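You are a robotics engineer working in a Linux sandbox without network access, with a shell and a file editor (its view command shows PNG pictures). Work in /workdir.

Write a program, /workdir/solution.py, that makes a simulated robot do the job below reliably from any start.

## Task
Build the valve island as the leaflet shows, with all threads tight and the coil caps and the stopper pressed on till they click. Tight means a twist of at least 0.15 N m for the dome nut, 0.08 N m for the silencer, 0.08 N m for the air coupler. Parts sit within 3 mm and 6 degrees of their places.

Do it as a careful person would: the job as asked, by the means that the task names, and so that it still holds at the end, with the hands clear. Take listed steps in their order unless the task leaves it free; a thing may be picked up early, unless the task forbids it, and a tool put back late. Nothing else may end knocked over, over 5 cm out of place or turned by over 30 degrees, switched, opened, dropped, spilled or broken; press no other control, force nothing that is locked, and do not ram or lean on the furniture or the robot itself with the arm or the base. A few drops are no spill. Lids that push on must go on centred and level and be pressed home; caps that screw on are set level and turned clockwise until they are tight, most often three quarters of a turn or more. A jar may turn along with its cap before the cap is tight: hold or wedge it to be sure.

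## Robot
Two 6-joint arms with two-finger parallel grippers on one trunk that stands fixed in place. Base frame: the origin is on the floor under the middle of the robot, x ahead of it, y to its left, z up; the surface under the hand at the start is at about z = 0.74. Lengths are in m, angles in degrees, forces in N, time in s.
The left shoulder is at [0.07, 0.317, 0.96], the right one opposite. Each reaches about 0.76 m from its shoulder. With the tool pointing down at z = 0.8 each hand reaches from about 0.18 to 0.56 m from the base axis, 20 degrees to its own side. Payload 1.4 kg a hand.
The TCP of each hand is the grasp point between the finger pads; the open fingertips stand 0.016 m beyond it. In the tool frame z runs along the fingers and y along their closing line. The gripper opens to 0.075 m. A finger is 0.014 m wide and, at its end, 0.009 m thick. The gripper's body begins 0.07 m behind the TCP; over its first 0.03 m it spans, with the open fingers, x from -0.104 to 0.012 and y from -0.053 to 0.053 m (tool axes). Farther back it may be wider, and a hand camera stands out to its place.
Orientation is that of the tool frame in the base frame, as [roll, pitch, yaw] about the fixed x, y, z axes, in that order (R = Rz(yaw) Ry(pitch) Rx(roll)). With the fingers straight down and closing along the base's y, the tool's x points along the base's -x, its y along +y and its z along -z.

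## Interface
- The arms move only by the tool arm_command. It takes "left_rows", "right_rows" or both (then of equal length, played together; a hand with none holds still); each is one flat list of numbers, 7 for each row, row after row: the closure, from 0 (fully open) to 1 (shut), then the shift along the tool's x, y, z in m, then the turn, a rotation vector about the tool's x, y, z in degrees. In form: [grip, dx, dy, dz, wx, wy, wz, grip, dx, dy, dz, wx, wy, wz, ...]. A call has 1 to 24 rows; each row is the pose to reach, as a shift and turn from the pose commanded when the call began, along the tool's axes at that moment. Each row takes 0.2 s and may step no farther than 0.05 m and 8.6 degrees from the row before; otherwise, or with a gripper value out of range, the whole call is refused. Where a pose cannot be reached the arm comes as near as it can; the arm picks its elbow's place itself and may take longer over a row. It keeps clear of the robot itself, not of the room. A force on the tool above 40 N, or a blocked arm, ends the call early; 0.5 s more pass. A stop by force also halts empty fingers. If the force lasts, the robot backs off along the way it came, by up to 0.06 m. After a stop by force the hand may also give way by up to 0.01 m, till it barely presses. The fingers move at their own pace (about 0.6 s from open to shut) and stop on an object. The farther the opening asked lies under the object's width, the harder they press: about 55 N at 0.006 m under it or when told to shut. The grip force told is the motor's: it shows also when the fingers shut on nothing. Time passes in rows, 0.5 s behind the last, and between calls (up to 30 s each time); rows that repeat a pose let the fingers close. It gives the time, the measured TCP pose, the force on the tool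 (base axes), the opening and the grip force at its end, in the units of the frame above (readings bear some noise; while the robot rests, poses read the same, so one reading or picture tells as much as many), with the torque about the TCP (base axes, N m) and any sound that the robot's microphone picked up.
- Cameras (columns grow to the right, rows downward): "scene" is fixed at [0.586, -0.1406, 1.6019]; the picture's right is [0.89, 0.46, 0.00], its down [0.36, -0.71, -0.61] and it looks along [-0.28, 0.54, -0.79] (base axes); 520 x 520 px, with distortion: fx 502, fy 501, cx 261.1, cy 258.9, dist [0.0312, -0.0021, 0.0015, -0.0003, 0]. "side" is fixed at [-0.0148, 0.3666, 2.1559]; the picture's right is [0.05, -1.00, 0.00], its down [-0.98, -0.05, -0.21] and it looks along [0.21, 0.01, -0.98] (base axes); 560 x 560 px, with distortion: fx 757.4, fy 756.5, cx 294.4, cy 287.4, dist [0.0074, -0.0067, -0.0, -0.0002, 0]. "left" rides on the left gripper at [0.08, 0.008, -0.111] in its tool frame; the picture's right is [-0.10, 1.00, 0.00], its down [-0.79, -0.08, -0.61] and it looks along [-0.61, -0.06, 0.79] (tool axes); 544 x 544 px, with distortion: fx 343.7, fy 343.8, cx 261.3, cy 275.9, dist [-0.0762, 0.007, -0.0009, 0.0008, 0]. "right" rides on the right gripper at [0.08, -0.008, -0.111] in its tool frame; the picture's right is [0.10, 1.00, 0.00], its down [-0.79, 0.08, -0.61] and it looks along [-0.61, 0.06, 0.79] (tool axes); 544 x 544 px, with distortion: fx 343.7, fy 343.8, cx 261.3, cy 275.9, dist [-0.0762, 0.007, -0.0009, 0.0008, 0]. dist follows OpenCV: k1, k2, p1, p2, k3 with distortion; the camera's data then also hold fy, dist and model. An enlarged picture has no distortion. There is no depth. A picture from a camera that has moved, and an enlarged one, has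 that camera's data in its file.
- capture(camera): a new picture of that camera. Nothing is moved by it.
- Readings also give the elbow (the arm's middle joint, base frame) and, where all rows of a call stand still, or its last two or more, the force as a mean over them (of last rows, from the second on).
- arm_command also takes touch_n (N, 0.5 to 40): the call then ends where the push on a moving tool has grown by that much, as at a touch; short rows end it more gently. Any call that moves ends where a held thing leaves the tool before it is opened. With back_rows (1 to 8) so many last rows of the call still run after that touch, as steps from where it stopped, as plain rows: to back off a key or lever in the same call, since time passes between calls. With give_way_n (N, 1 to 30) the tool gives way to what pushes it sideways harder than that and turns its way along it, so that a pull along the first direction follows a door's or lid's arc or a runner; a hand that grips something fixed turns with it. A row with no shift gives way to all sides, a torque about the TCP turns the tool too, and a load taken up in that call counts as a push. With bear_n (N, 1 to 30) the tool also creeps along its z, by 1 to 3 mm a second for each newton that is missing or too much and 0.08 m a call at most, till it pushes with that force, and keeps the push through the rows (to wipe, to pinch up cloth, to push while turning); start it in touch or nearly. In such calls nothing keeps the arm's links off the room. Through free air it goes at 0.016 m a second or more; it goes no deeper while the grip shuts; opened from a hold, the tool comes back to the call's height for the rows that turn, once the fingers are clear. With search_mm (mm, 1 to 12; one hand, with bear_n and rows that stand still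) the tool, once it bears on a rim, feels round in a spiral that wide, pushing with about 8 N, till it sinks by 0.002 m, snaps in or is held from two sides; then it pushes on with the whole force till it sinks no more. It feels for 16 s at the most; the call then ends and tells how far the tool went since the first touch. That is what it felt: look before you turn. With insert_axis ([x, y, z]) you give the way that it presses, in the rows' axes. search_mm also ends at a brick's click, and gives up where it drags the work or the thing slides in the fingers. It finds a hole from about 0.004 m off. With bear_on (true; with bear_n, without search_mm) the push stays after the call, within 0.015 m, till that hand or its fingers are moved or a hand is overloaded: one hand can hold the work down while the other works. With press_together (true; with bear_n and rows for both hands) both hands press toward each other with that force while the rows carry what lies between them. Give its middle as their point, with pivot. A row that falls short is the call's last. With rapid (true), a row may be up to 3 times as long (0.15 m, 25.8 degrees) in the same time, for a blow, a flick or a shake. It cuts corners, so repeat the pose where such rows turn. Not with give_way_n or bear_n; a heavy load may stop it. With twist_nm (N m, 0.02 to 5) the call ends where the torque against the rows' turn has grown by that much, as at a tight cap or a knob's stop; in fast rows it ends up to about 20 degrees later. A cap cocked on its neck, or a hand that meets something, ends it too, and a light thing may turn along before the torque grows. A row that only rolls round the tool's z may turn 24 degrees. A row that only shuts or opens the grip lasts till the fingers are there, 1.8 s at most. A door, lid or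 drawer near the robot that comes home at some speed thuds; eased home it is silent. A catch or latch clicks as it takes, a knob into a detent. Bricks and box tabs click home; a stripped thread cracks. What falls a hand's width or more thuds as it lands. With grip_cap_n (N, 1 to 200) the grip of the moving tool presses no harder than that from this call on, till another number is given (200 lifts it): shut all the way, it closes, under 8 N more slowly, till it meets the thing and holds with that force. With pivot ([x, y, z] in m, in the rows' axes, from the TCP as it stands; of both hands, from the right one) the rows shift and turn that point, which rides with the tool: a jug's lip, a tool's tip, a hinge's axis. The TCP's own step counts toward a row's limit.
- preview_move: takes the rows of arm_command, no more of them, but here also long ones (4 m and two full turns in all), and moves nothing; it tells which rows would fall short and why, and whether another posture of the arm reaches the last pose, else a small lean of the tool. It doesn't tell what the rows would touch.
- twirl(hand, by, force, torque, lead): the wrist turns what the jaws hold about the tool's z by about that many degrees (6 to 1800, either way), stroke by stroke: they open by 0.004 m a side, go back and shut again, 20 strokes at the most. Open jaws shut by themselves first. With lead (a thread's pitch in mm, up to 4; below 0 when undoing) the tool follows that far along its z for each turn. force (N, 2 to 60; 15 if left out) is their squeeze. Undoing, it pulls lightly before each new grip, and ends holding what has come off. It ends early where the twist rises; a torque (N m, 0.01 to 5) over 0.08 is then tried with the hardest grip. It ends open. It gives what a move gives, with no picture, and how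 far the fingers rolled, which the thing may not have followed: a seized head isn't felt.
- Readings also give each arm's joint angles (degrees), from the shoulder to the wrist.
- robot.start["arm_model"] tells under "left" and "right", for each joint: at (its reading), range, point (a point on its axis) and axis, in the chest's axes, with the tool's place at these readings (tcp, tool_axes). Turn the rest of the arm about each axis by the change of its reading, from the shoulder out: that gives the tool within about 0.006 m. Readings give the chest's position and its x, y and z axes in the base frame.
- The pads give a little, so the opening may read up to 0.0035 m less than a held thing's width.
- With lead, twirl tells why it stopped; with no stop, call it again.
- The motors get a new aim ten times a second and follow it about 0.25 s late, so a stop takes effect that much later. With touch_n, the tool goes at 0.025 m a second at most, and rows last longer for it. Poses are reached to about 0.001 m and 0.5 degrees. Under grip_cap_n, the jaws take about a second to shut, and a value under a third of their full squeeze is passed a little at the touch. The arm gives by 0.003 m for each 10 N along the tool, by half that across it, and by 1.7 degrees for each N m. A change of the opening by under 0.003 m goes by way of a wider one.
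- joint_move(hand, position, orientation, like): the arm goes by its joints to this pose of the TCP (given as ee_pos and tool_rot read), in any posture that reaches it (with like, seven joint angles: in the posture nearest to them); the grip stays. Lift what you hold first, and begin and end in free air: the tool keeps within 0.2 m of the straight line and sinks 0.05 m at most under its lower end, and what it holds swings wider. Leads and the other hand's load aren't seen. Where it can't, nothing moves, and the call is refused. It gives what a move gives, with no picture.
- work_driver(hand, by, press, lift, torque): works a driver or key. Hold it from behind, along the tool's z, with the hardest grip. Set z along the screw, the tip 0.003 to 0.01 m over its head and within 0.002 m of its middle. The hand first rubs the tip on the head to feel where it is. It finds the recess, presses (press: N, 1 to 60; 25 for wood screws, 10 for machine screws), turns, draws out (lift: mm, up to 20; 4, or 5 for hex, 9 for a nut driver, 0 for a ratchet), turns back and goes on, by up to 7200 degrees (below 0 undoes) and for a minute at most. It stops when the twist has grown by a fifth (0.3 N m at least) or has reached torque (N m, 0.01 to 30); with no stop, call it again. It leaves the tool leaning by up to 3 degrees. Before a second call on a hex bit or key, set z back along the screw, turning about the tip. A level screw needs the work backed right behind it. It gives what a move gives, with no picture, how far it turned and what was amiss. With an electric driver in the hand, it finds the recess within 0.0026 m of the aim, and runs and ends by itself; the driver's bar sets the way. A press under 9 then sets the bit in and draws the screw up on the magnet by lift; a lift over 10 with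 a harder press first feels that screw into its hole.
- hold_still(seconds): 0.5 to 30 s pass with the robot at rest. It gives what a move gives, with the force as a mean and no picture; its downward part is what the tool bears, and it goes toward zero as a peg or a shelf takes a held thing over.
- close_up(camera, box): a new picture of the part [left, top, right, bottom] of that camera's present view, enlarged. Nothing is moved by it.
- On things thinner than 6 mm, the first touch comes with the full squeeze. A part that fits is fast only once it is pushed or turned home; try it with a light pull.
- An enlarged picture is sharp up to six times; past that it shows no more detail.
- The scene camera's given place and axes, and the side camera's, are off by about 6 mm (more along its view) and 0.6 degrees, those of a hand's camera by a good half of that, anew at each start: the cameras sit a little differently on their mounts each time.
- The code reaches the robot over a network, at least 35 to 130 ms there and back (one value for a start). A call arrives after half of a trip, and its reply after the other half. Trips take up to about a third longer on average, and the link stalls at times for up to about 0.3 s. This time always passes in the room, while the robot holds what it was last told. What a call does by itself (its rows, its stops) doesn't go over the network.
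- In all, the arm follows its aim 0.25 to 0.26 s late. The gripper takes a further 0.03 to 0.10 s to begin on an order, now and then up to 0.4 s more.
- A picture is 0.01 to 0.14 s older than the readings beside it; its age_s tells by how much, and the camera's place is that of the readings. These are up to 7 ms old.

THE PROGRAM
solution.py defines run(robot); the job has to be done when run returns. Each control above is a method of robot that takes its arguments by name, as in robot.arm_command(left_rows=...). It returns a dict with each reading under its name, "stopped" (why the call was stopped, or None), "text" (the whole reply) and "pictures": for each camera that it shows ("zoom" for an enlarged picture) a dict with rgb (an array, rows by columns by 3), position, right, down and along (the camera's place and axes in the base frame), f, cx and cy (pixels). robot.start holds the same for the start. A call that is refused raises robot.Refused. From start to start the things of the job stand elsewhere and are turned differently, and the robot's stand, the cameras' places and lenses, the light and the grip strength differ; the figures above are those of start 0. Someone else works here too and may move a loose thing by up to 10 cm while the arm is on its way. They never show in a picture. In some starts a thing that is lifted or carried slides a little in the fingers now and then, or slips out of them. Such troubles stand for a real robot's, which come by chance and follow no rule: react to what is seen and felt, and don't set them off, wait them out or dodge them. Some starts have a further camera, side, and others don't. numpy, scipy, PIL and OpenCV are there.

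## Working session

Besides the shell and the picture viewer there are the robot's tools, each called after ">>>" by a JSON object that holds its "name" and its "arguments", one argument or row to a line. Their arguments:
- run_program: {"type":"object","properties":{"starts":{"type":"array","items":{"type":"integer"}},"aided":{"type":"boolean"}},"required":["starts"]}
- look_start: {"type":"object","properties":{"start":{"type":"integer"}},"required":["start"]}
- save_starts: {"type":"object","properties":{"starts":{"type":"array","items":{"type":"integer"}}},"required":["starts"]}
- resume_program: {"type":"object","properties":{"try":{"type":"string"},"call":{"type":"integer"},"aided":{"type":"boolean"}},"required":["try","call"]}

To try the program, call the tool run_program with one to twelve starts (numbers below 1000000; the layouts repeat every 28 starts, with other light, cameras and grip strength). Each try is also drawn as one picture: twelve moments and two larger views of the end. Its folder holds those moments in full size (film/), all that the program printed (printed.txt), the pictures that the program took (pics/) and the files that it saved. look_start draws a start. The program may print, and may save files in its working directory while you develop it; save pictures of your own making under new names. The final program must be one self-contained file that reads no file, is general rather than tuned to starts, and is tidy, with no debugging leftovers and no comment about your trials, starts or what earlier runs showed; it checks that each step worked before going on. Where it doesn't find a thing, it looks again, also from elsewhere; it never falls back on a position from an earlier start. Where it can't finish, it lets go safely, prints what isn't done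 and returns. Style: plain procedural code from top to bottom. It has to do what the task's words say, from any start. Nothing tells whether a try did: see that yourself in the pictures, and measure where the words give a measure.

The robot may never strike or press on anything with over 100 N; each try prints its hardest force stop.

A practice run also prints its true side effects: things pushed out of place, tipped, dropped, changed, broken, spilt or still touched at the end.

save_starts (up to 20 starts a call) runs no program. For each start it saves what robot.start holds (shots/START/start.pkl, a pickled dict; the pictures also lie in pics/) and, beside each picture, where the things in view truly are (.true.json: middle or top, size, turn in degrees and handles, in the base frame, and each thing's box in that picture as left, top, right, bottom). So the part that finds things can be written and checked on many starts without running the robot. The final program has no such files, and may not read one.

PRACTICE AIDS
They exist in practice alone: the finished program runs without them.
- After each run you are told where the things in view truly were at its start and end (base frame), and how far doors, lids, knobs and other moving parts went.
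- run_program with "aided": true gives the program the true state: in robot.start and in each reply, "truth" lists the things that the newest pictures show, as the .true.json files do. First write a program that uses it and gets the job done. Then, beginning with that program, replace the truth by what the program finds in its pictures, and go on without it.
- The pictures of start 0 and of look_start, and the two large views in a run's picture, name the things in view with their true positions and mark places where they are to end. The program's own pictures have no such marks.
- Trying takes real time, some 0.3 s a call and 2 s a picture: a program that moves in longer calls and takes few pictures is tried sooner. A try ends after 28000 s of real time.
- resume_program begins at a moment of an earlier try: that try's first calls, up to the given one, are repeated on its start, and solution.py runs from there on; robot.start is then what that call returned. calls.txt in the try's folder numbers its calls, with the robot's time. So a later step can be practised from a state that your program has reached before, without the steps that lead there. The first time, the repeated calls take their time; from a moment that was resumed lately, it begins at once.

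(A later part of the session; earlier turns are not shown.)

View /workdir/pics/sc0.png

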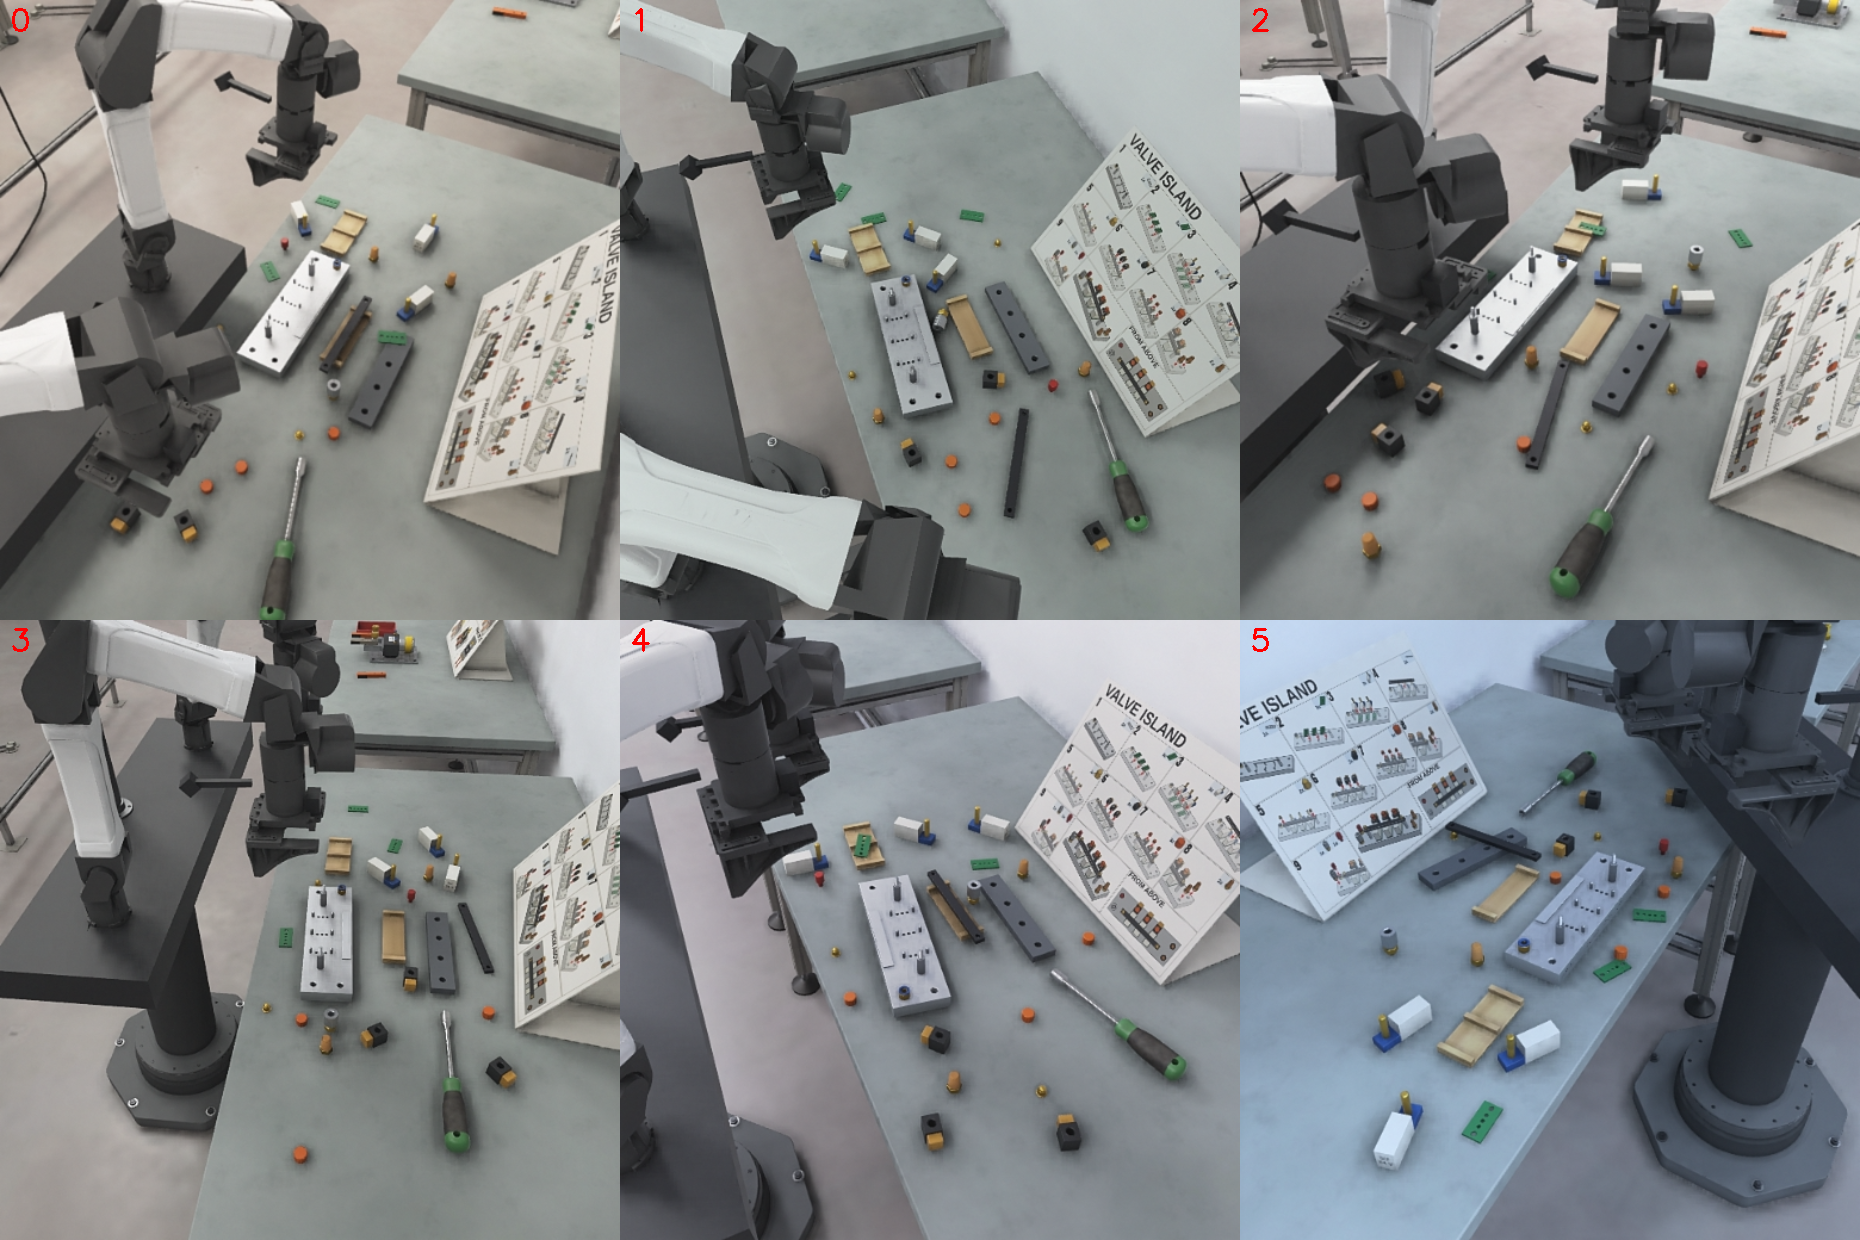

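View /workdir/pics/sc6.png

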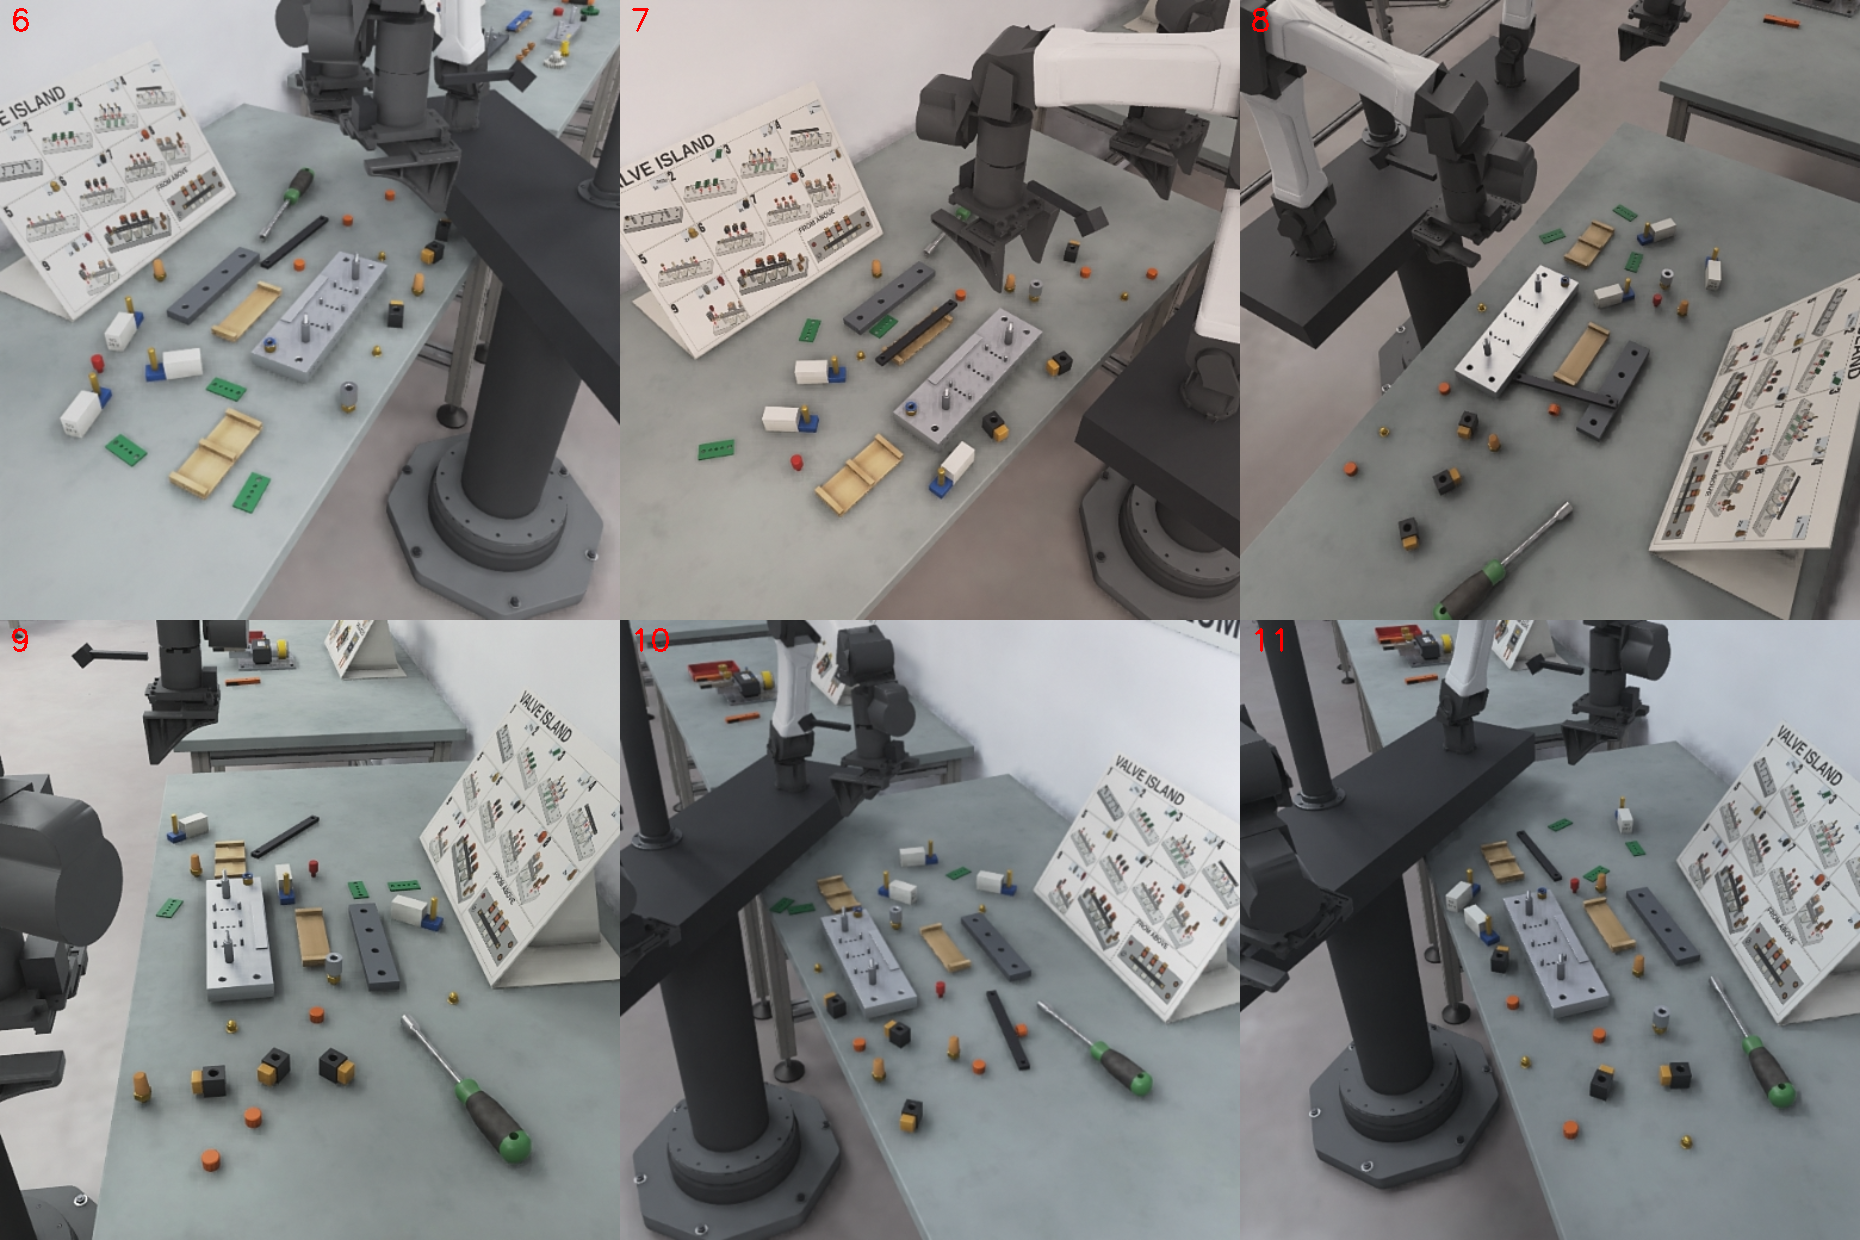

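View /workdir/pics/sc12.png

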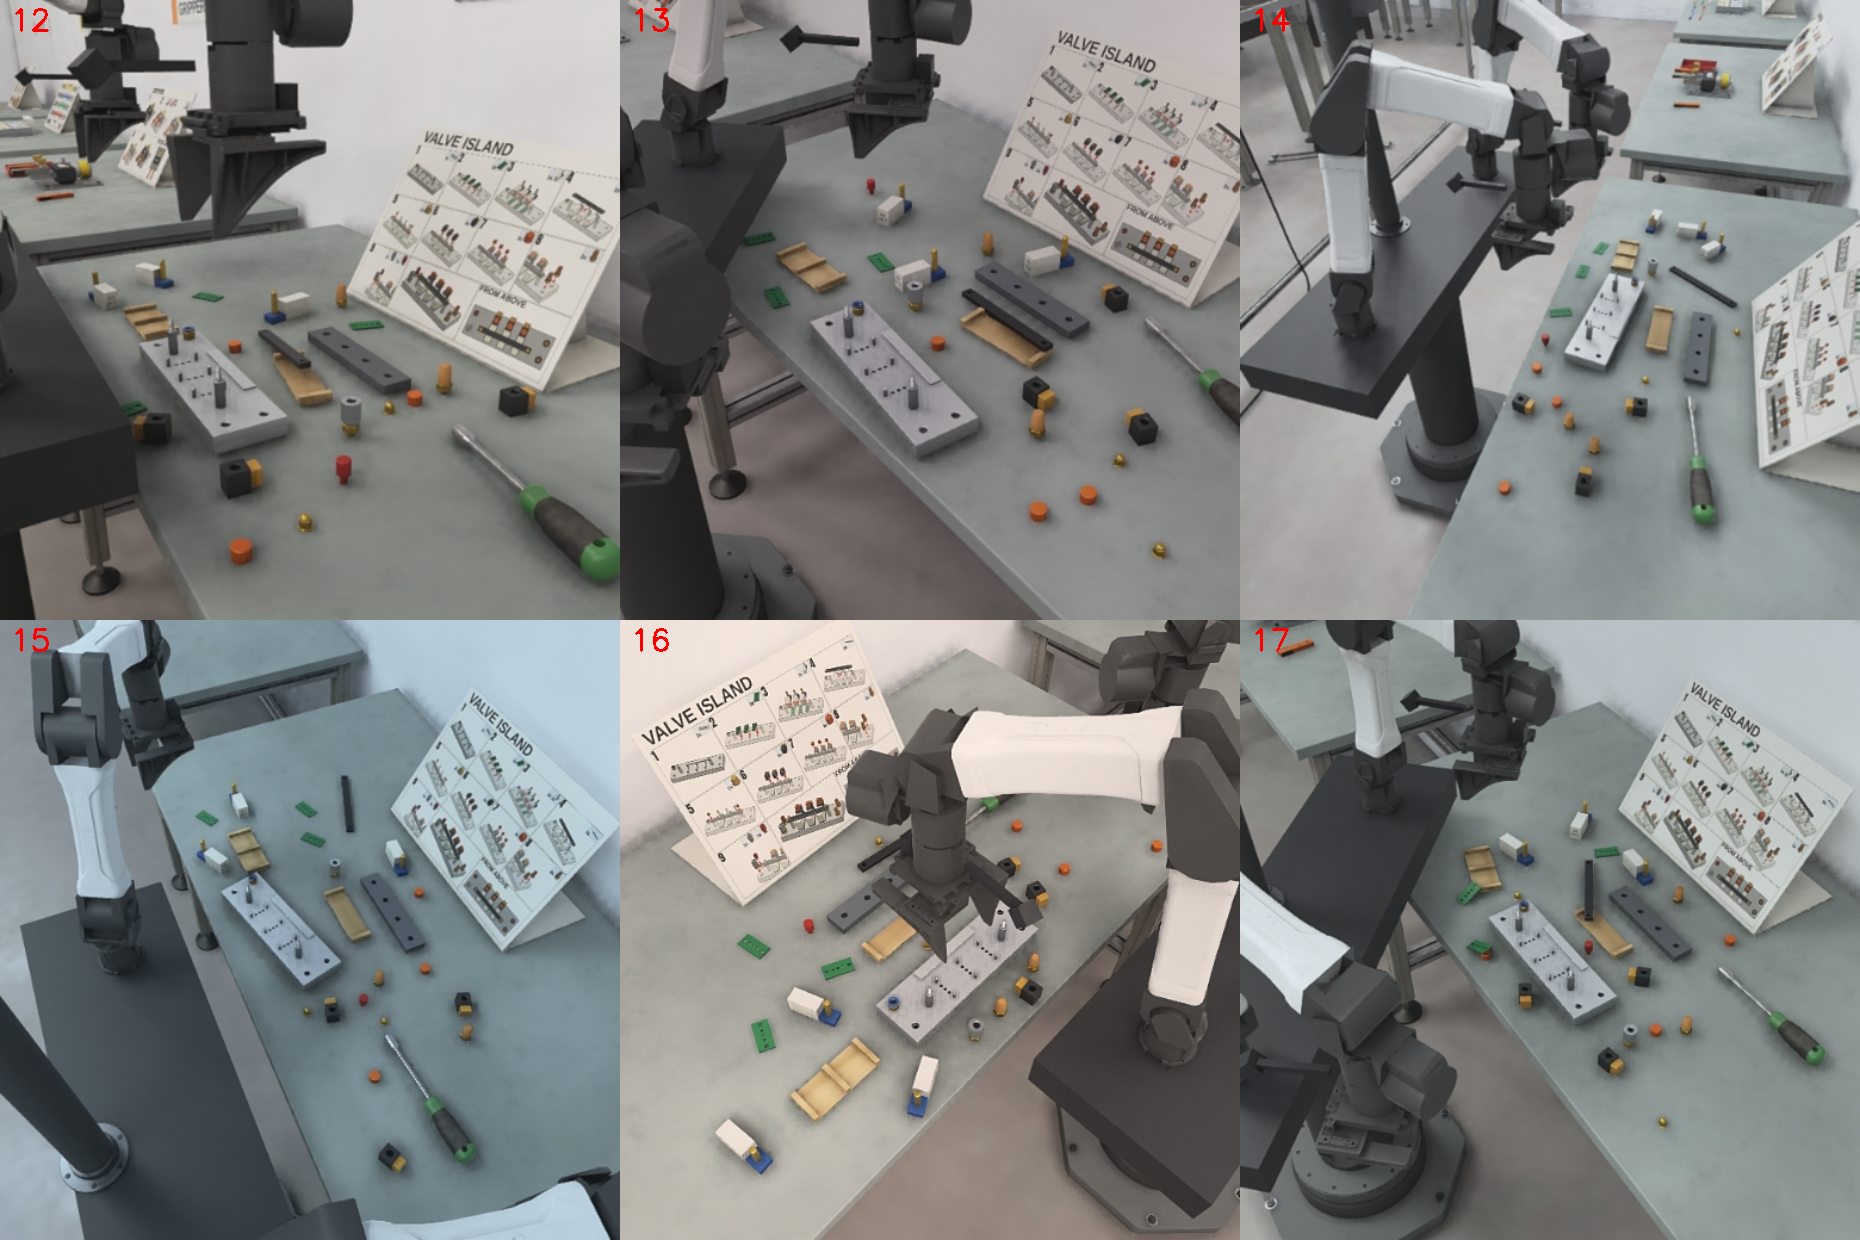

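View /workdir/pics/sc18.png

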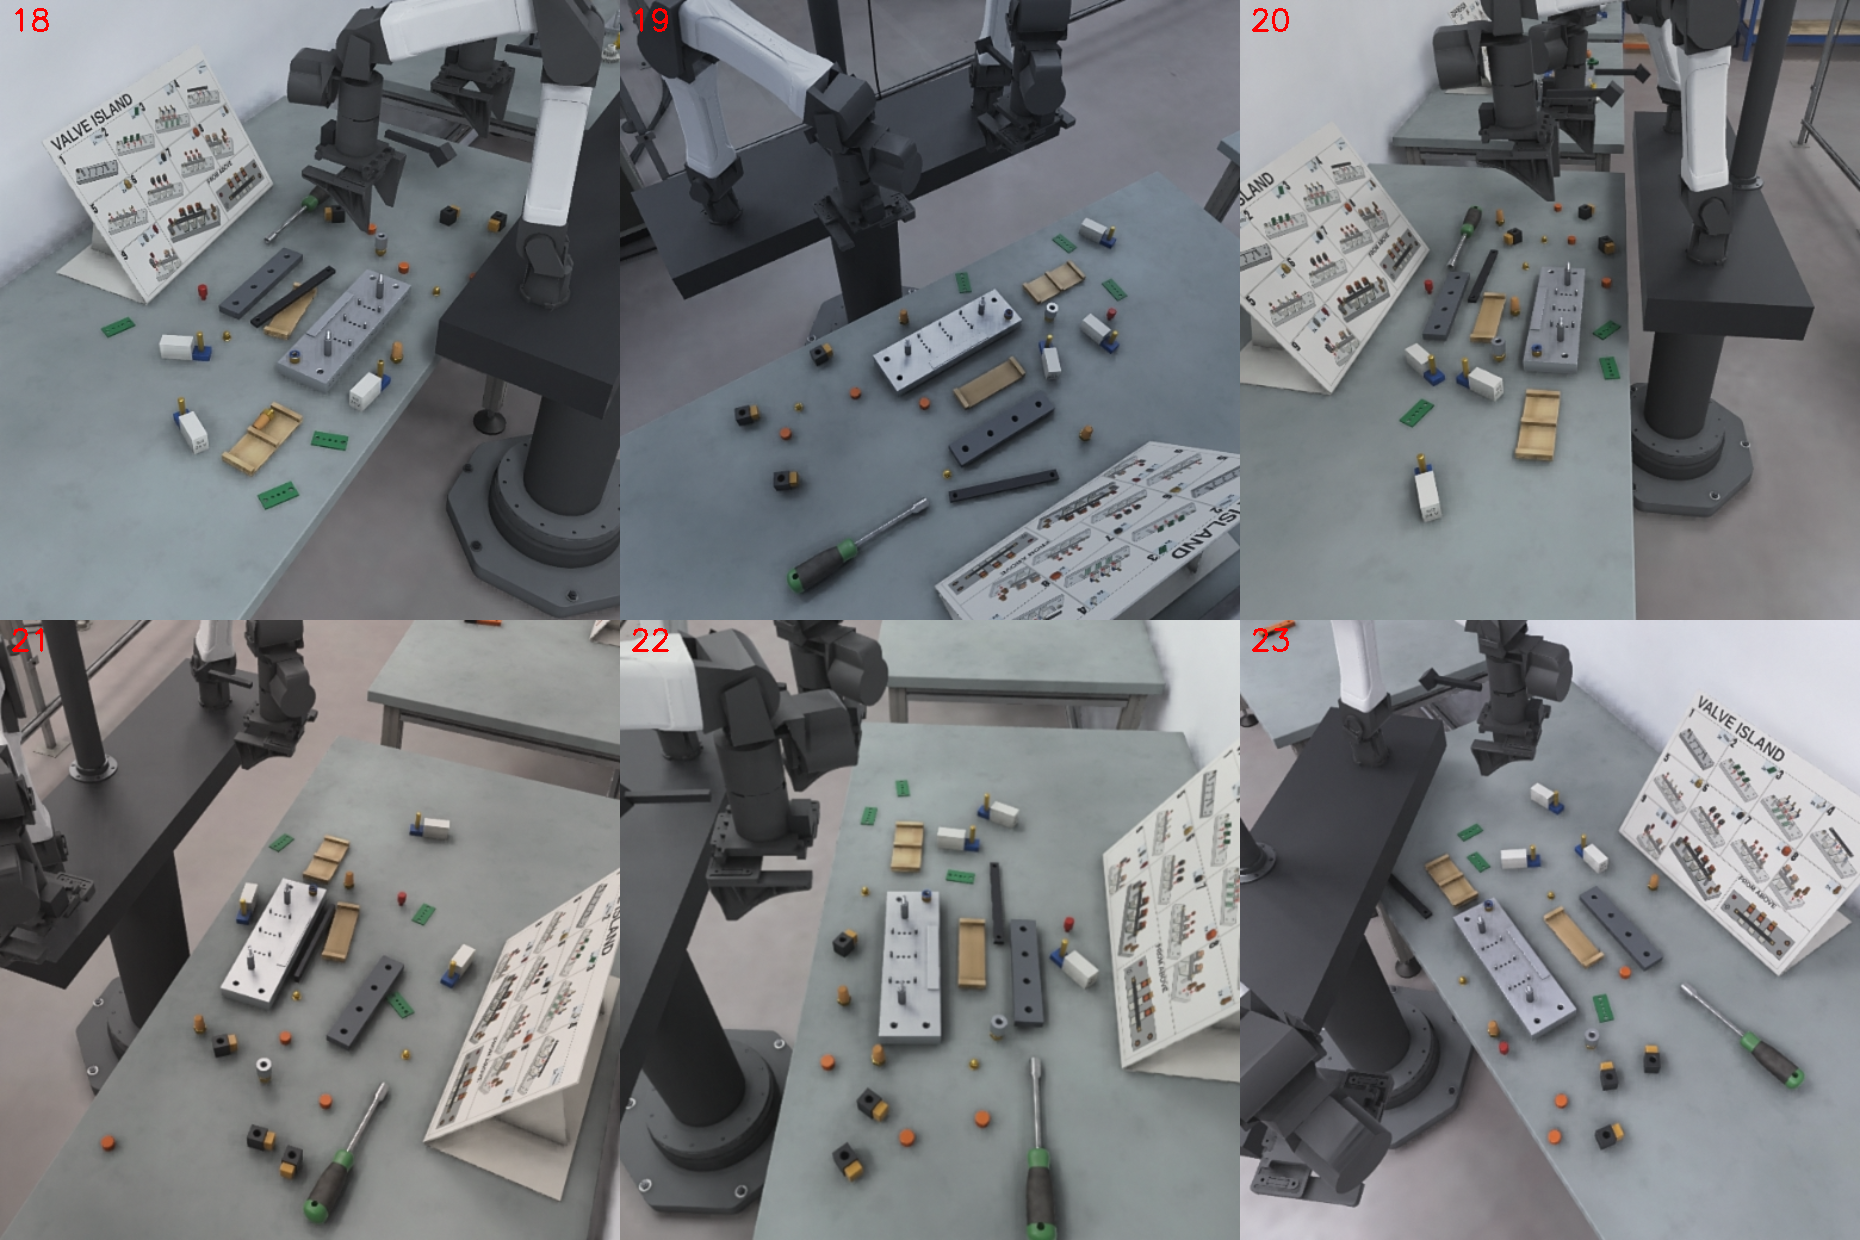

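View /workdir/pics/sc24.png

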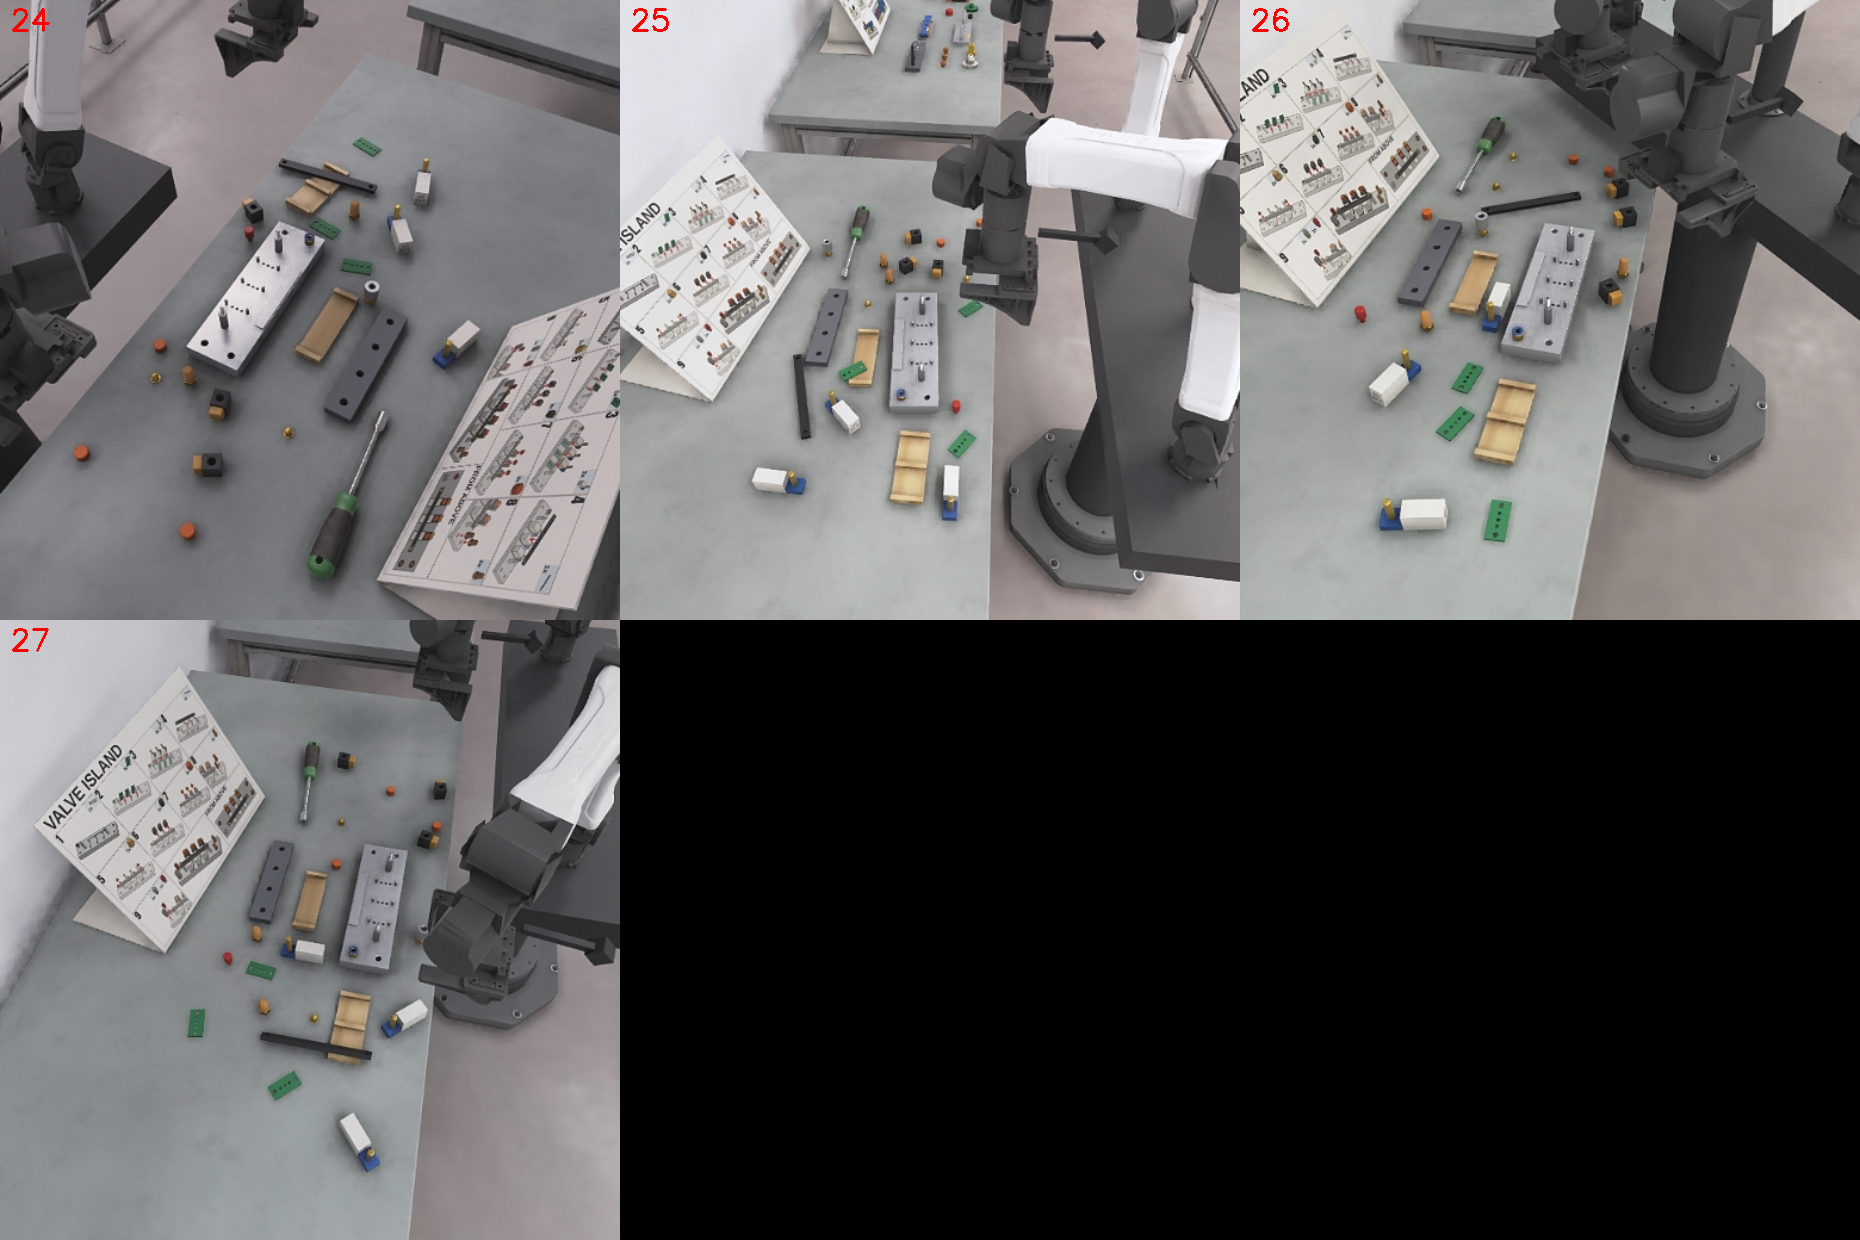

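```bash
cd /workdir; python3 -c "
import json,collections
for s in range(28):
    T={}
    for c in ['side','scene','left','right']:
        for t in json.load(open(f'shots/{s}/pics/000_{c}.true.json'))['things']:
            T[(t['name'],tuple(t['centre']))]=t
    m=[t for t in T.values() if t['name']=='valve manifold'][0]
    cnt=collections.Counter(t['name'] for t in T.values())
    odd=[(t['name'],t['foot_top_z'][0],t['tilt']) for t in T.values() if abs(t['foot_top_z'][0]-m['foot_top_z'][0])>0.001 or t['tilt']]
    xs=[t['centre'][0] for t in T.values()];ys=[t['centre'][1] for t in T.values()]
    print(s,m['centre'],m['yaw'],len(T),[k for k in cnt if k not in ('valve manifold','valve gasket','air valve','solenoid coil','clamp bar','coil cap','dome nut','silencer')],(min(xs),max(xs),min(ys),max(ys)),odd)
"
```

```text
0 [0.27, 0.422, 0.776] -91.0 16 [] (0.168, 0.496, -0.02, 0.718) [('valve gasket', 0.756, 0), ('clamp bar', 0.754, 0)]
1 [0.463, -0.036, 0.776] -96.0 16 [] (0.349, 0.706, -0.443, 0.368) []
2 [0.249, 0.293, 0.776] -92.0 16 [] (0.164, 0.52, -0.068, 0.686) [('valve gasket', 0.746, 0)]
3 [0.408, -0.215, 0.776] -87.0 16 [] (0.32, 0.679, -0.613, 0.244) []
4 [0.467, -0.05, 0.776] 81.0 16 [] (0.358, 0.739, -0.428, 0.276) [('valve gasket', 0.746, 15), ('clamp bar', 0.754, 0)]
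5 [0.428, 0.067, 0.776] -135.0 16 [] (0.169, 0.718, -0.228, 0.369) [('clamp bar', 0.756, 0), ('coil cap', 0.739, 13)]
6 [0.412, 0.027, 0.776] -133.0 16 [] (0.154, 0.75, -0.273, 0.299) []
7 [0.356, 0.414, 0.776] -87.0 16 [] (0.268, 0.619, 0.015, 0.755) [('clamp bar', 0.754, 0)]
8 [0.405, -0.2, 0.776] -90.0 16 [] (0.317, 0.645, -0.578, 0.166) [('clamp bar', 0.74, 7), ('coil cap', 0.736, 88)]
9 [0.468, 0.072, 0.776] -89.0 16 [] (0.367, 0.739, -0.314, 0.41) []
10 [0.4, -0.066, 0.776] -47.0 16 [] (0.173, 0.691, -0.361, 0.293) [('coil cap', 0.736, 88)]
11 [0.451, -0.077, 0.776] -46.0 16 [] (0.252, 0.74, -0.357, 0.35) []
12 [0.305, -0.2, 0.776] -90.0 16 [] (0.206, 0.6, -0.485, 0.235) [('clamp bar', 0.74, 8)]
13 [0.411, -0.053, 0.776] -51.0 16 [] (0.155, 0.718, -0.282, 0.358) [('clamp bar', 0.74, 5)]
14 [0.465, -0.046, 0.776] -97.0 16 [] (0.363, 0.727, -0.463, 0.355) []
15 [0.34, 0.327, 0.776] -77.0 16 [] (0.283, 0.628, -0.136, 0.684) []
16 [0.355, 0.35, 0.776] -90.0 16 [] (0.258, 0.638, -0.078, 0.737) []
17 [0.428, 0.074, 0.776] -45.0 16 [] (0.247, 0.728, -0.196, 0.45) [('valve gasket', 0.74, 22), ('valve gasket', 0.74, 22), ('clamp bar', 0.74, 7)]
18 [0.322, 0.408, 0.776] -90.0 16 [] (0.205, 0.639, 0.013, 0.728) [('clamp bar', 0.742, 6)]
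19 [0.467, -0.056, 0.776] -89.0 16 [] (0.364, 0.734, -0.423, 0.347) []
20 [0.305, 0.35, 0.776] -90.0 16 [] (0.212, 0.5, -0.069, 0.717) []
21 [0.407, -0.182, 0.776] -88.0 16 [] (0.31, 0.708, -0.613, 0.198) [('clamp bar', 0.74, 90)]
22 [0.484, -0.066, 0.776] -87.0 16 [] (0.381, 0.726, -0.371, 0.368) []
23 [0.413, -0.053, 0.776] -47.0 16 [] (0.168, 0.662, -0.322, 0.353) []
24 [0.361, 0.357, 0.776] -89.0 16 [] (0.259, 0.654, 0.012, 0.742) [('clamp bar', 0.746, 0)]
25 [0.48, 0.058, 0.776] -84.0 16 [] (0.373, 0.67, -0.337, 0.343) [('valve gasket', 0.746, 0)]
26 [0.463, 0.102, 0.776] -135.0 16 [] (0.207, 0.795, -0.243, 0.382) []
27 [0.355, 0.4, 0.776] -90.0 16 [] (0.263, 0.606, 0.024, 0.82) [('clamp bar', 0.74, 42)]
```

```bash
cd /workdir; which gcc g++ cc clang; python3 -c "import torch" ; python3 -c "import numba"; python3 -c "import sklearn"; python3 -c "import matplotlib"; python3 -m pip list 2>/dev/null | head -30
cat > solution.py <<'EOF'
import numpy as np, time, os, sys
def show(r, t0):
    print(round(time.time()-t0,2), r['clock'], r['stopped'], r['left_ee_pos'], r['left_tool_rot'], r['left_ft_force'], r['left_moment'], r['left_gripper_width'], r['left_joint angles'], list(r.get('pictures',{})))
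def run(robot):
    print(os.getcwd(), os.listdir('.'), os.cpu_count(), time.time())
    try: print(os.listdir('/workdir'))
    except Exception as e: print(e)
    t0=time.time()
    r=robot.arm_command(left_rows=[0,0,0,0,0,0,0]); show(r,t0); print(r['text'])
    for k in range(3):
        t0=time.time(); r=robot.arm_command(left_rows=[0,0,0,0.02,0,0,0]); show(r,t0)
    for k in range(8):
        t0=time.time(); r=robot.arm_command(left_rows=[0,0,0.001,0,0,0,0]); show(r,t0)
    for k in range(12):
        t0=time.time(); r=robot.arm_command(left_rows=[0,0,-0.001,0,0,0,0]); show(r,t0)
    for k in range(12):
        t0=time.time(); r=robot.arm_command(left_rows=[0,0.001,0,0,0,0,0]); show(r,t0)
    for k in range(12):
        t0=time.time(); r=robot.arm_command(left_rows=[0,-0.001,0,0,0,0,0]); show(r,t0)
    t0=time.time(); r=robot.hold_still(seconds=5); show(r,t0)
    t0=time.time(); r=robot.arm_command(left_rows=[0,0,0,0,0,0,0]*24); show(r,t0)
    t0=time.time(); r=robot.capture(camera='left'); print(time.time()-t0, r.keys(), r['text'])
    t0=time.time(); r=robot.close_up(camera='left',box=[200,200,300,300]); print(time.time()-t0, r.keys())
    t0=time.time(); r=robot.close_up(camera='scene',box=[200,200,300,300]); print(time.time()-t0, r.keys())
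    t0=time.time(); r=robot.preview_move(left_rows=[0,-0.5,0,0,0,0,0]); print(time.time()-t0, r)
    t0=time.time(); a=np.random.rand(1000,1000); b=a@a; print('mm',time.time()-t0)
    print(time.time())
EOF
```

```text
which: no gcc in (/usr/local/sbin:/usr/local/bin:/usr/sbin:/usr/bin:/sbin:/bin)
which: no g++ in (/usr/local/sbin:/usr/local/bin:/usr/sbin:/usr/bin:/sbin:/bin)
which: no cc in (/usr/local/sbin:/usr/local/bin:/usr/sbin:/usr/bin:/sbin:/bin)
which: no clang in (/usr/local/sbin:/usr/local/bin:/usr/sbin:/usr/bin:/sbin:/bin)
Traceback (most recent call last):
  File "<string>", line 1, in <module>
    import torch
ModuleNotFoundError: No module named 'torch'
Traceback (most recent call last):
  File "<string>", line 1, in <module>
    import numba
ModuleNotFoundError: No module named 'numba'
Traceback (most recent call last):
  File "<string>", line 1, in <module>
    import sklearn
ModuleNotFoundError: No module named 'sklearn'
Traceback (most recent call last):
  File "<string>", line 1, in <module>
    import matplotlib
ModuleNotFoundError: No module named 'matplotlib'
```

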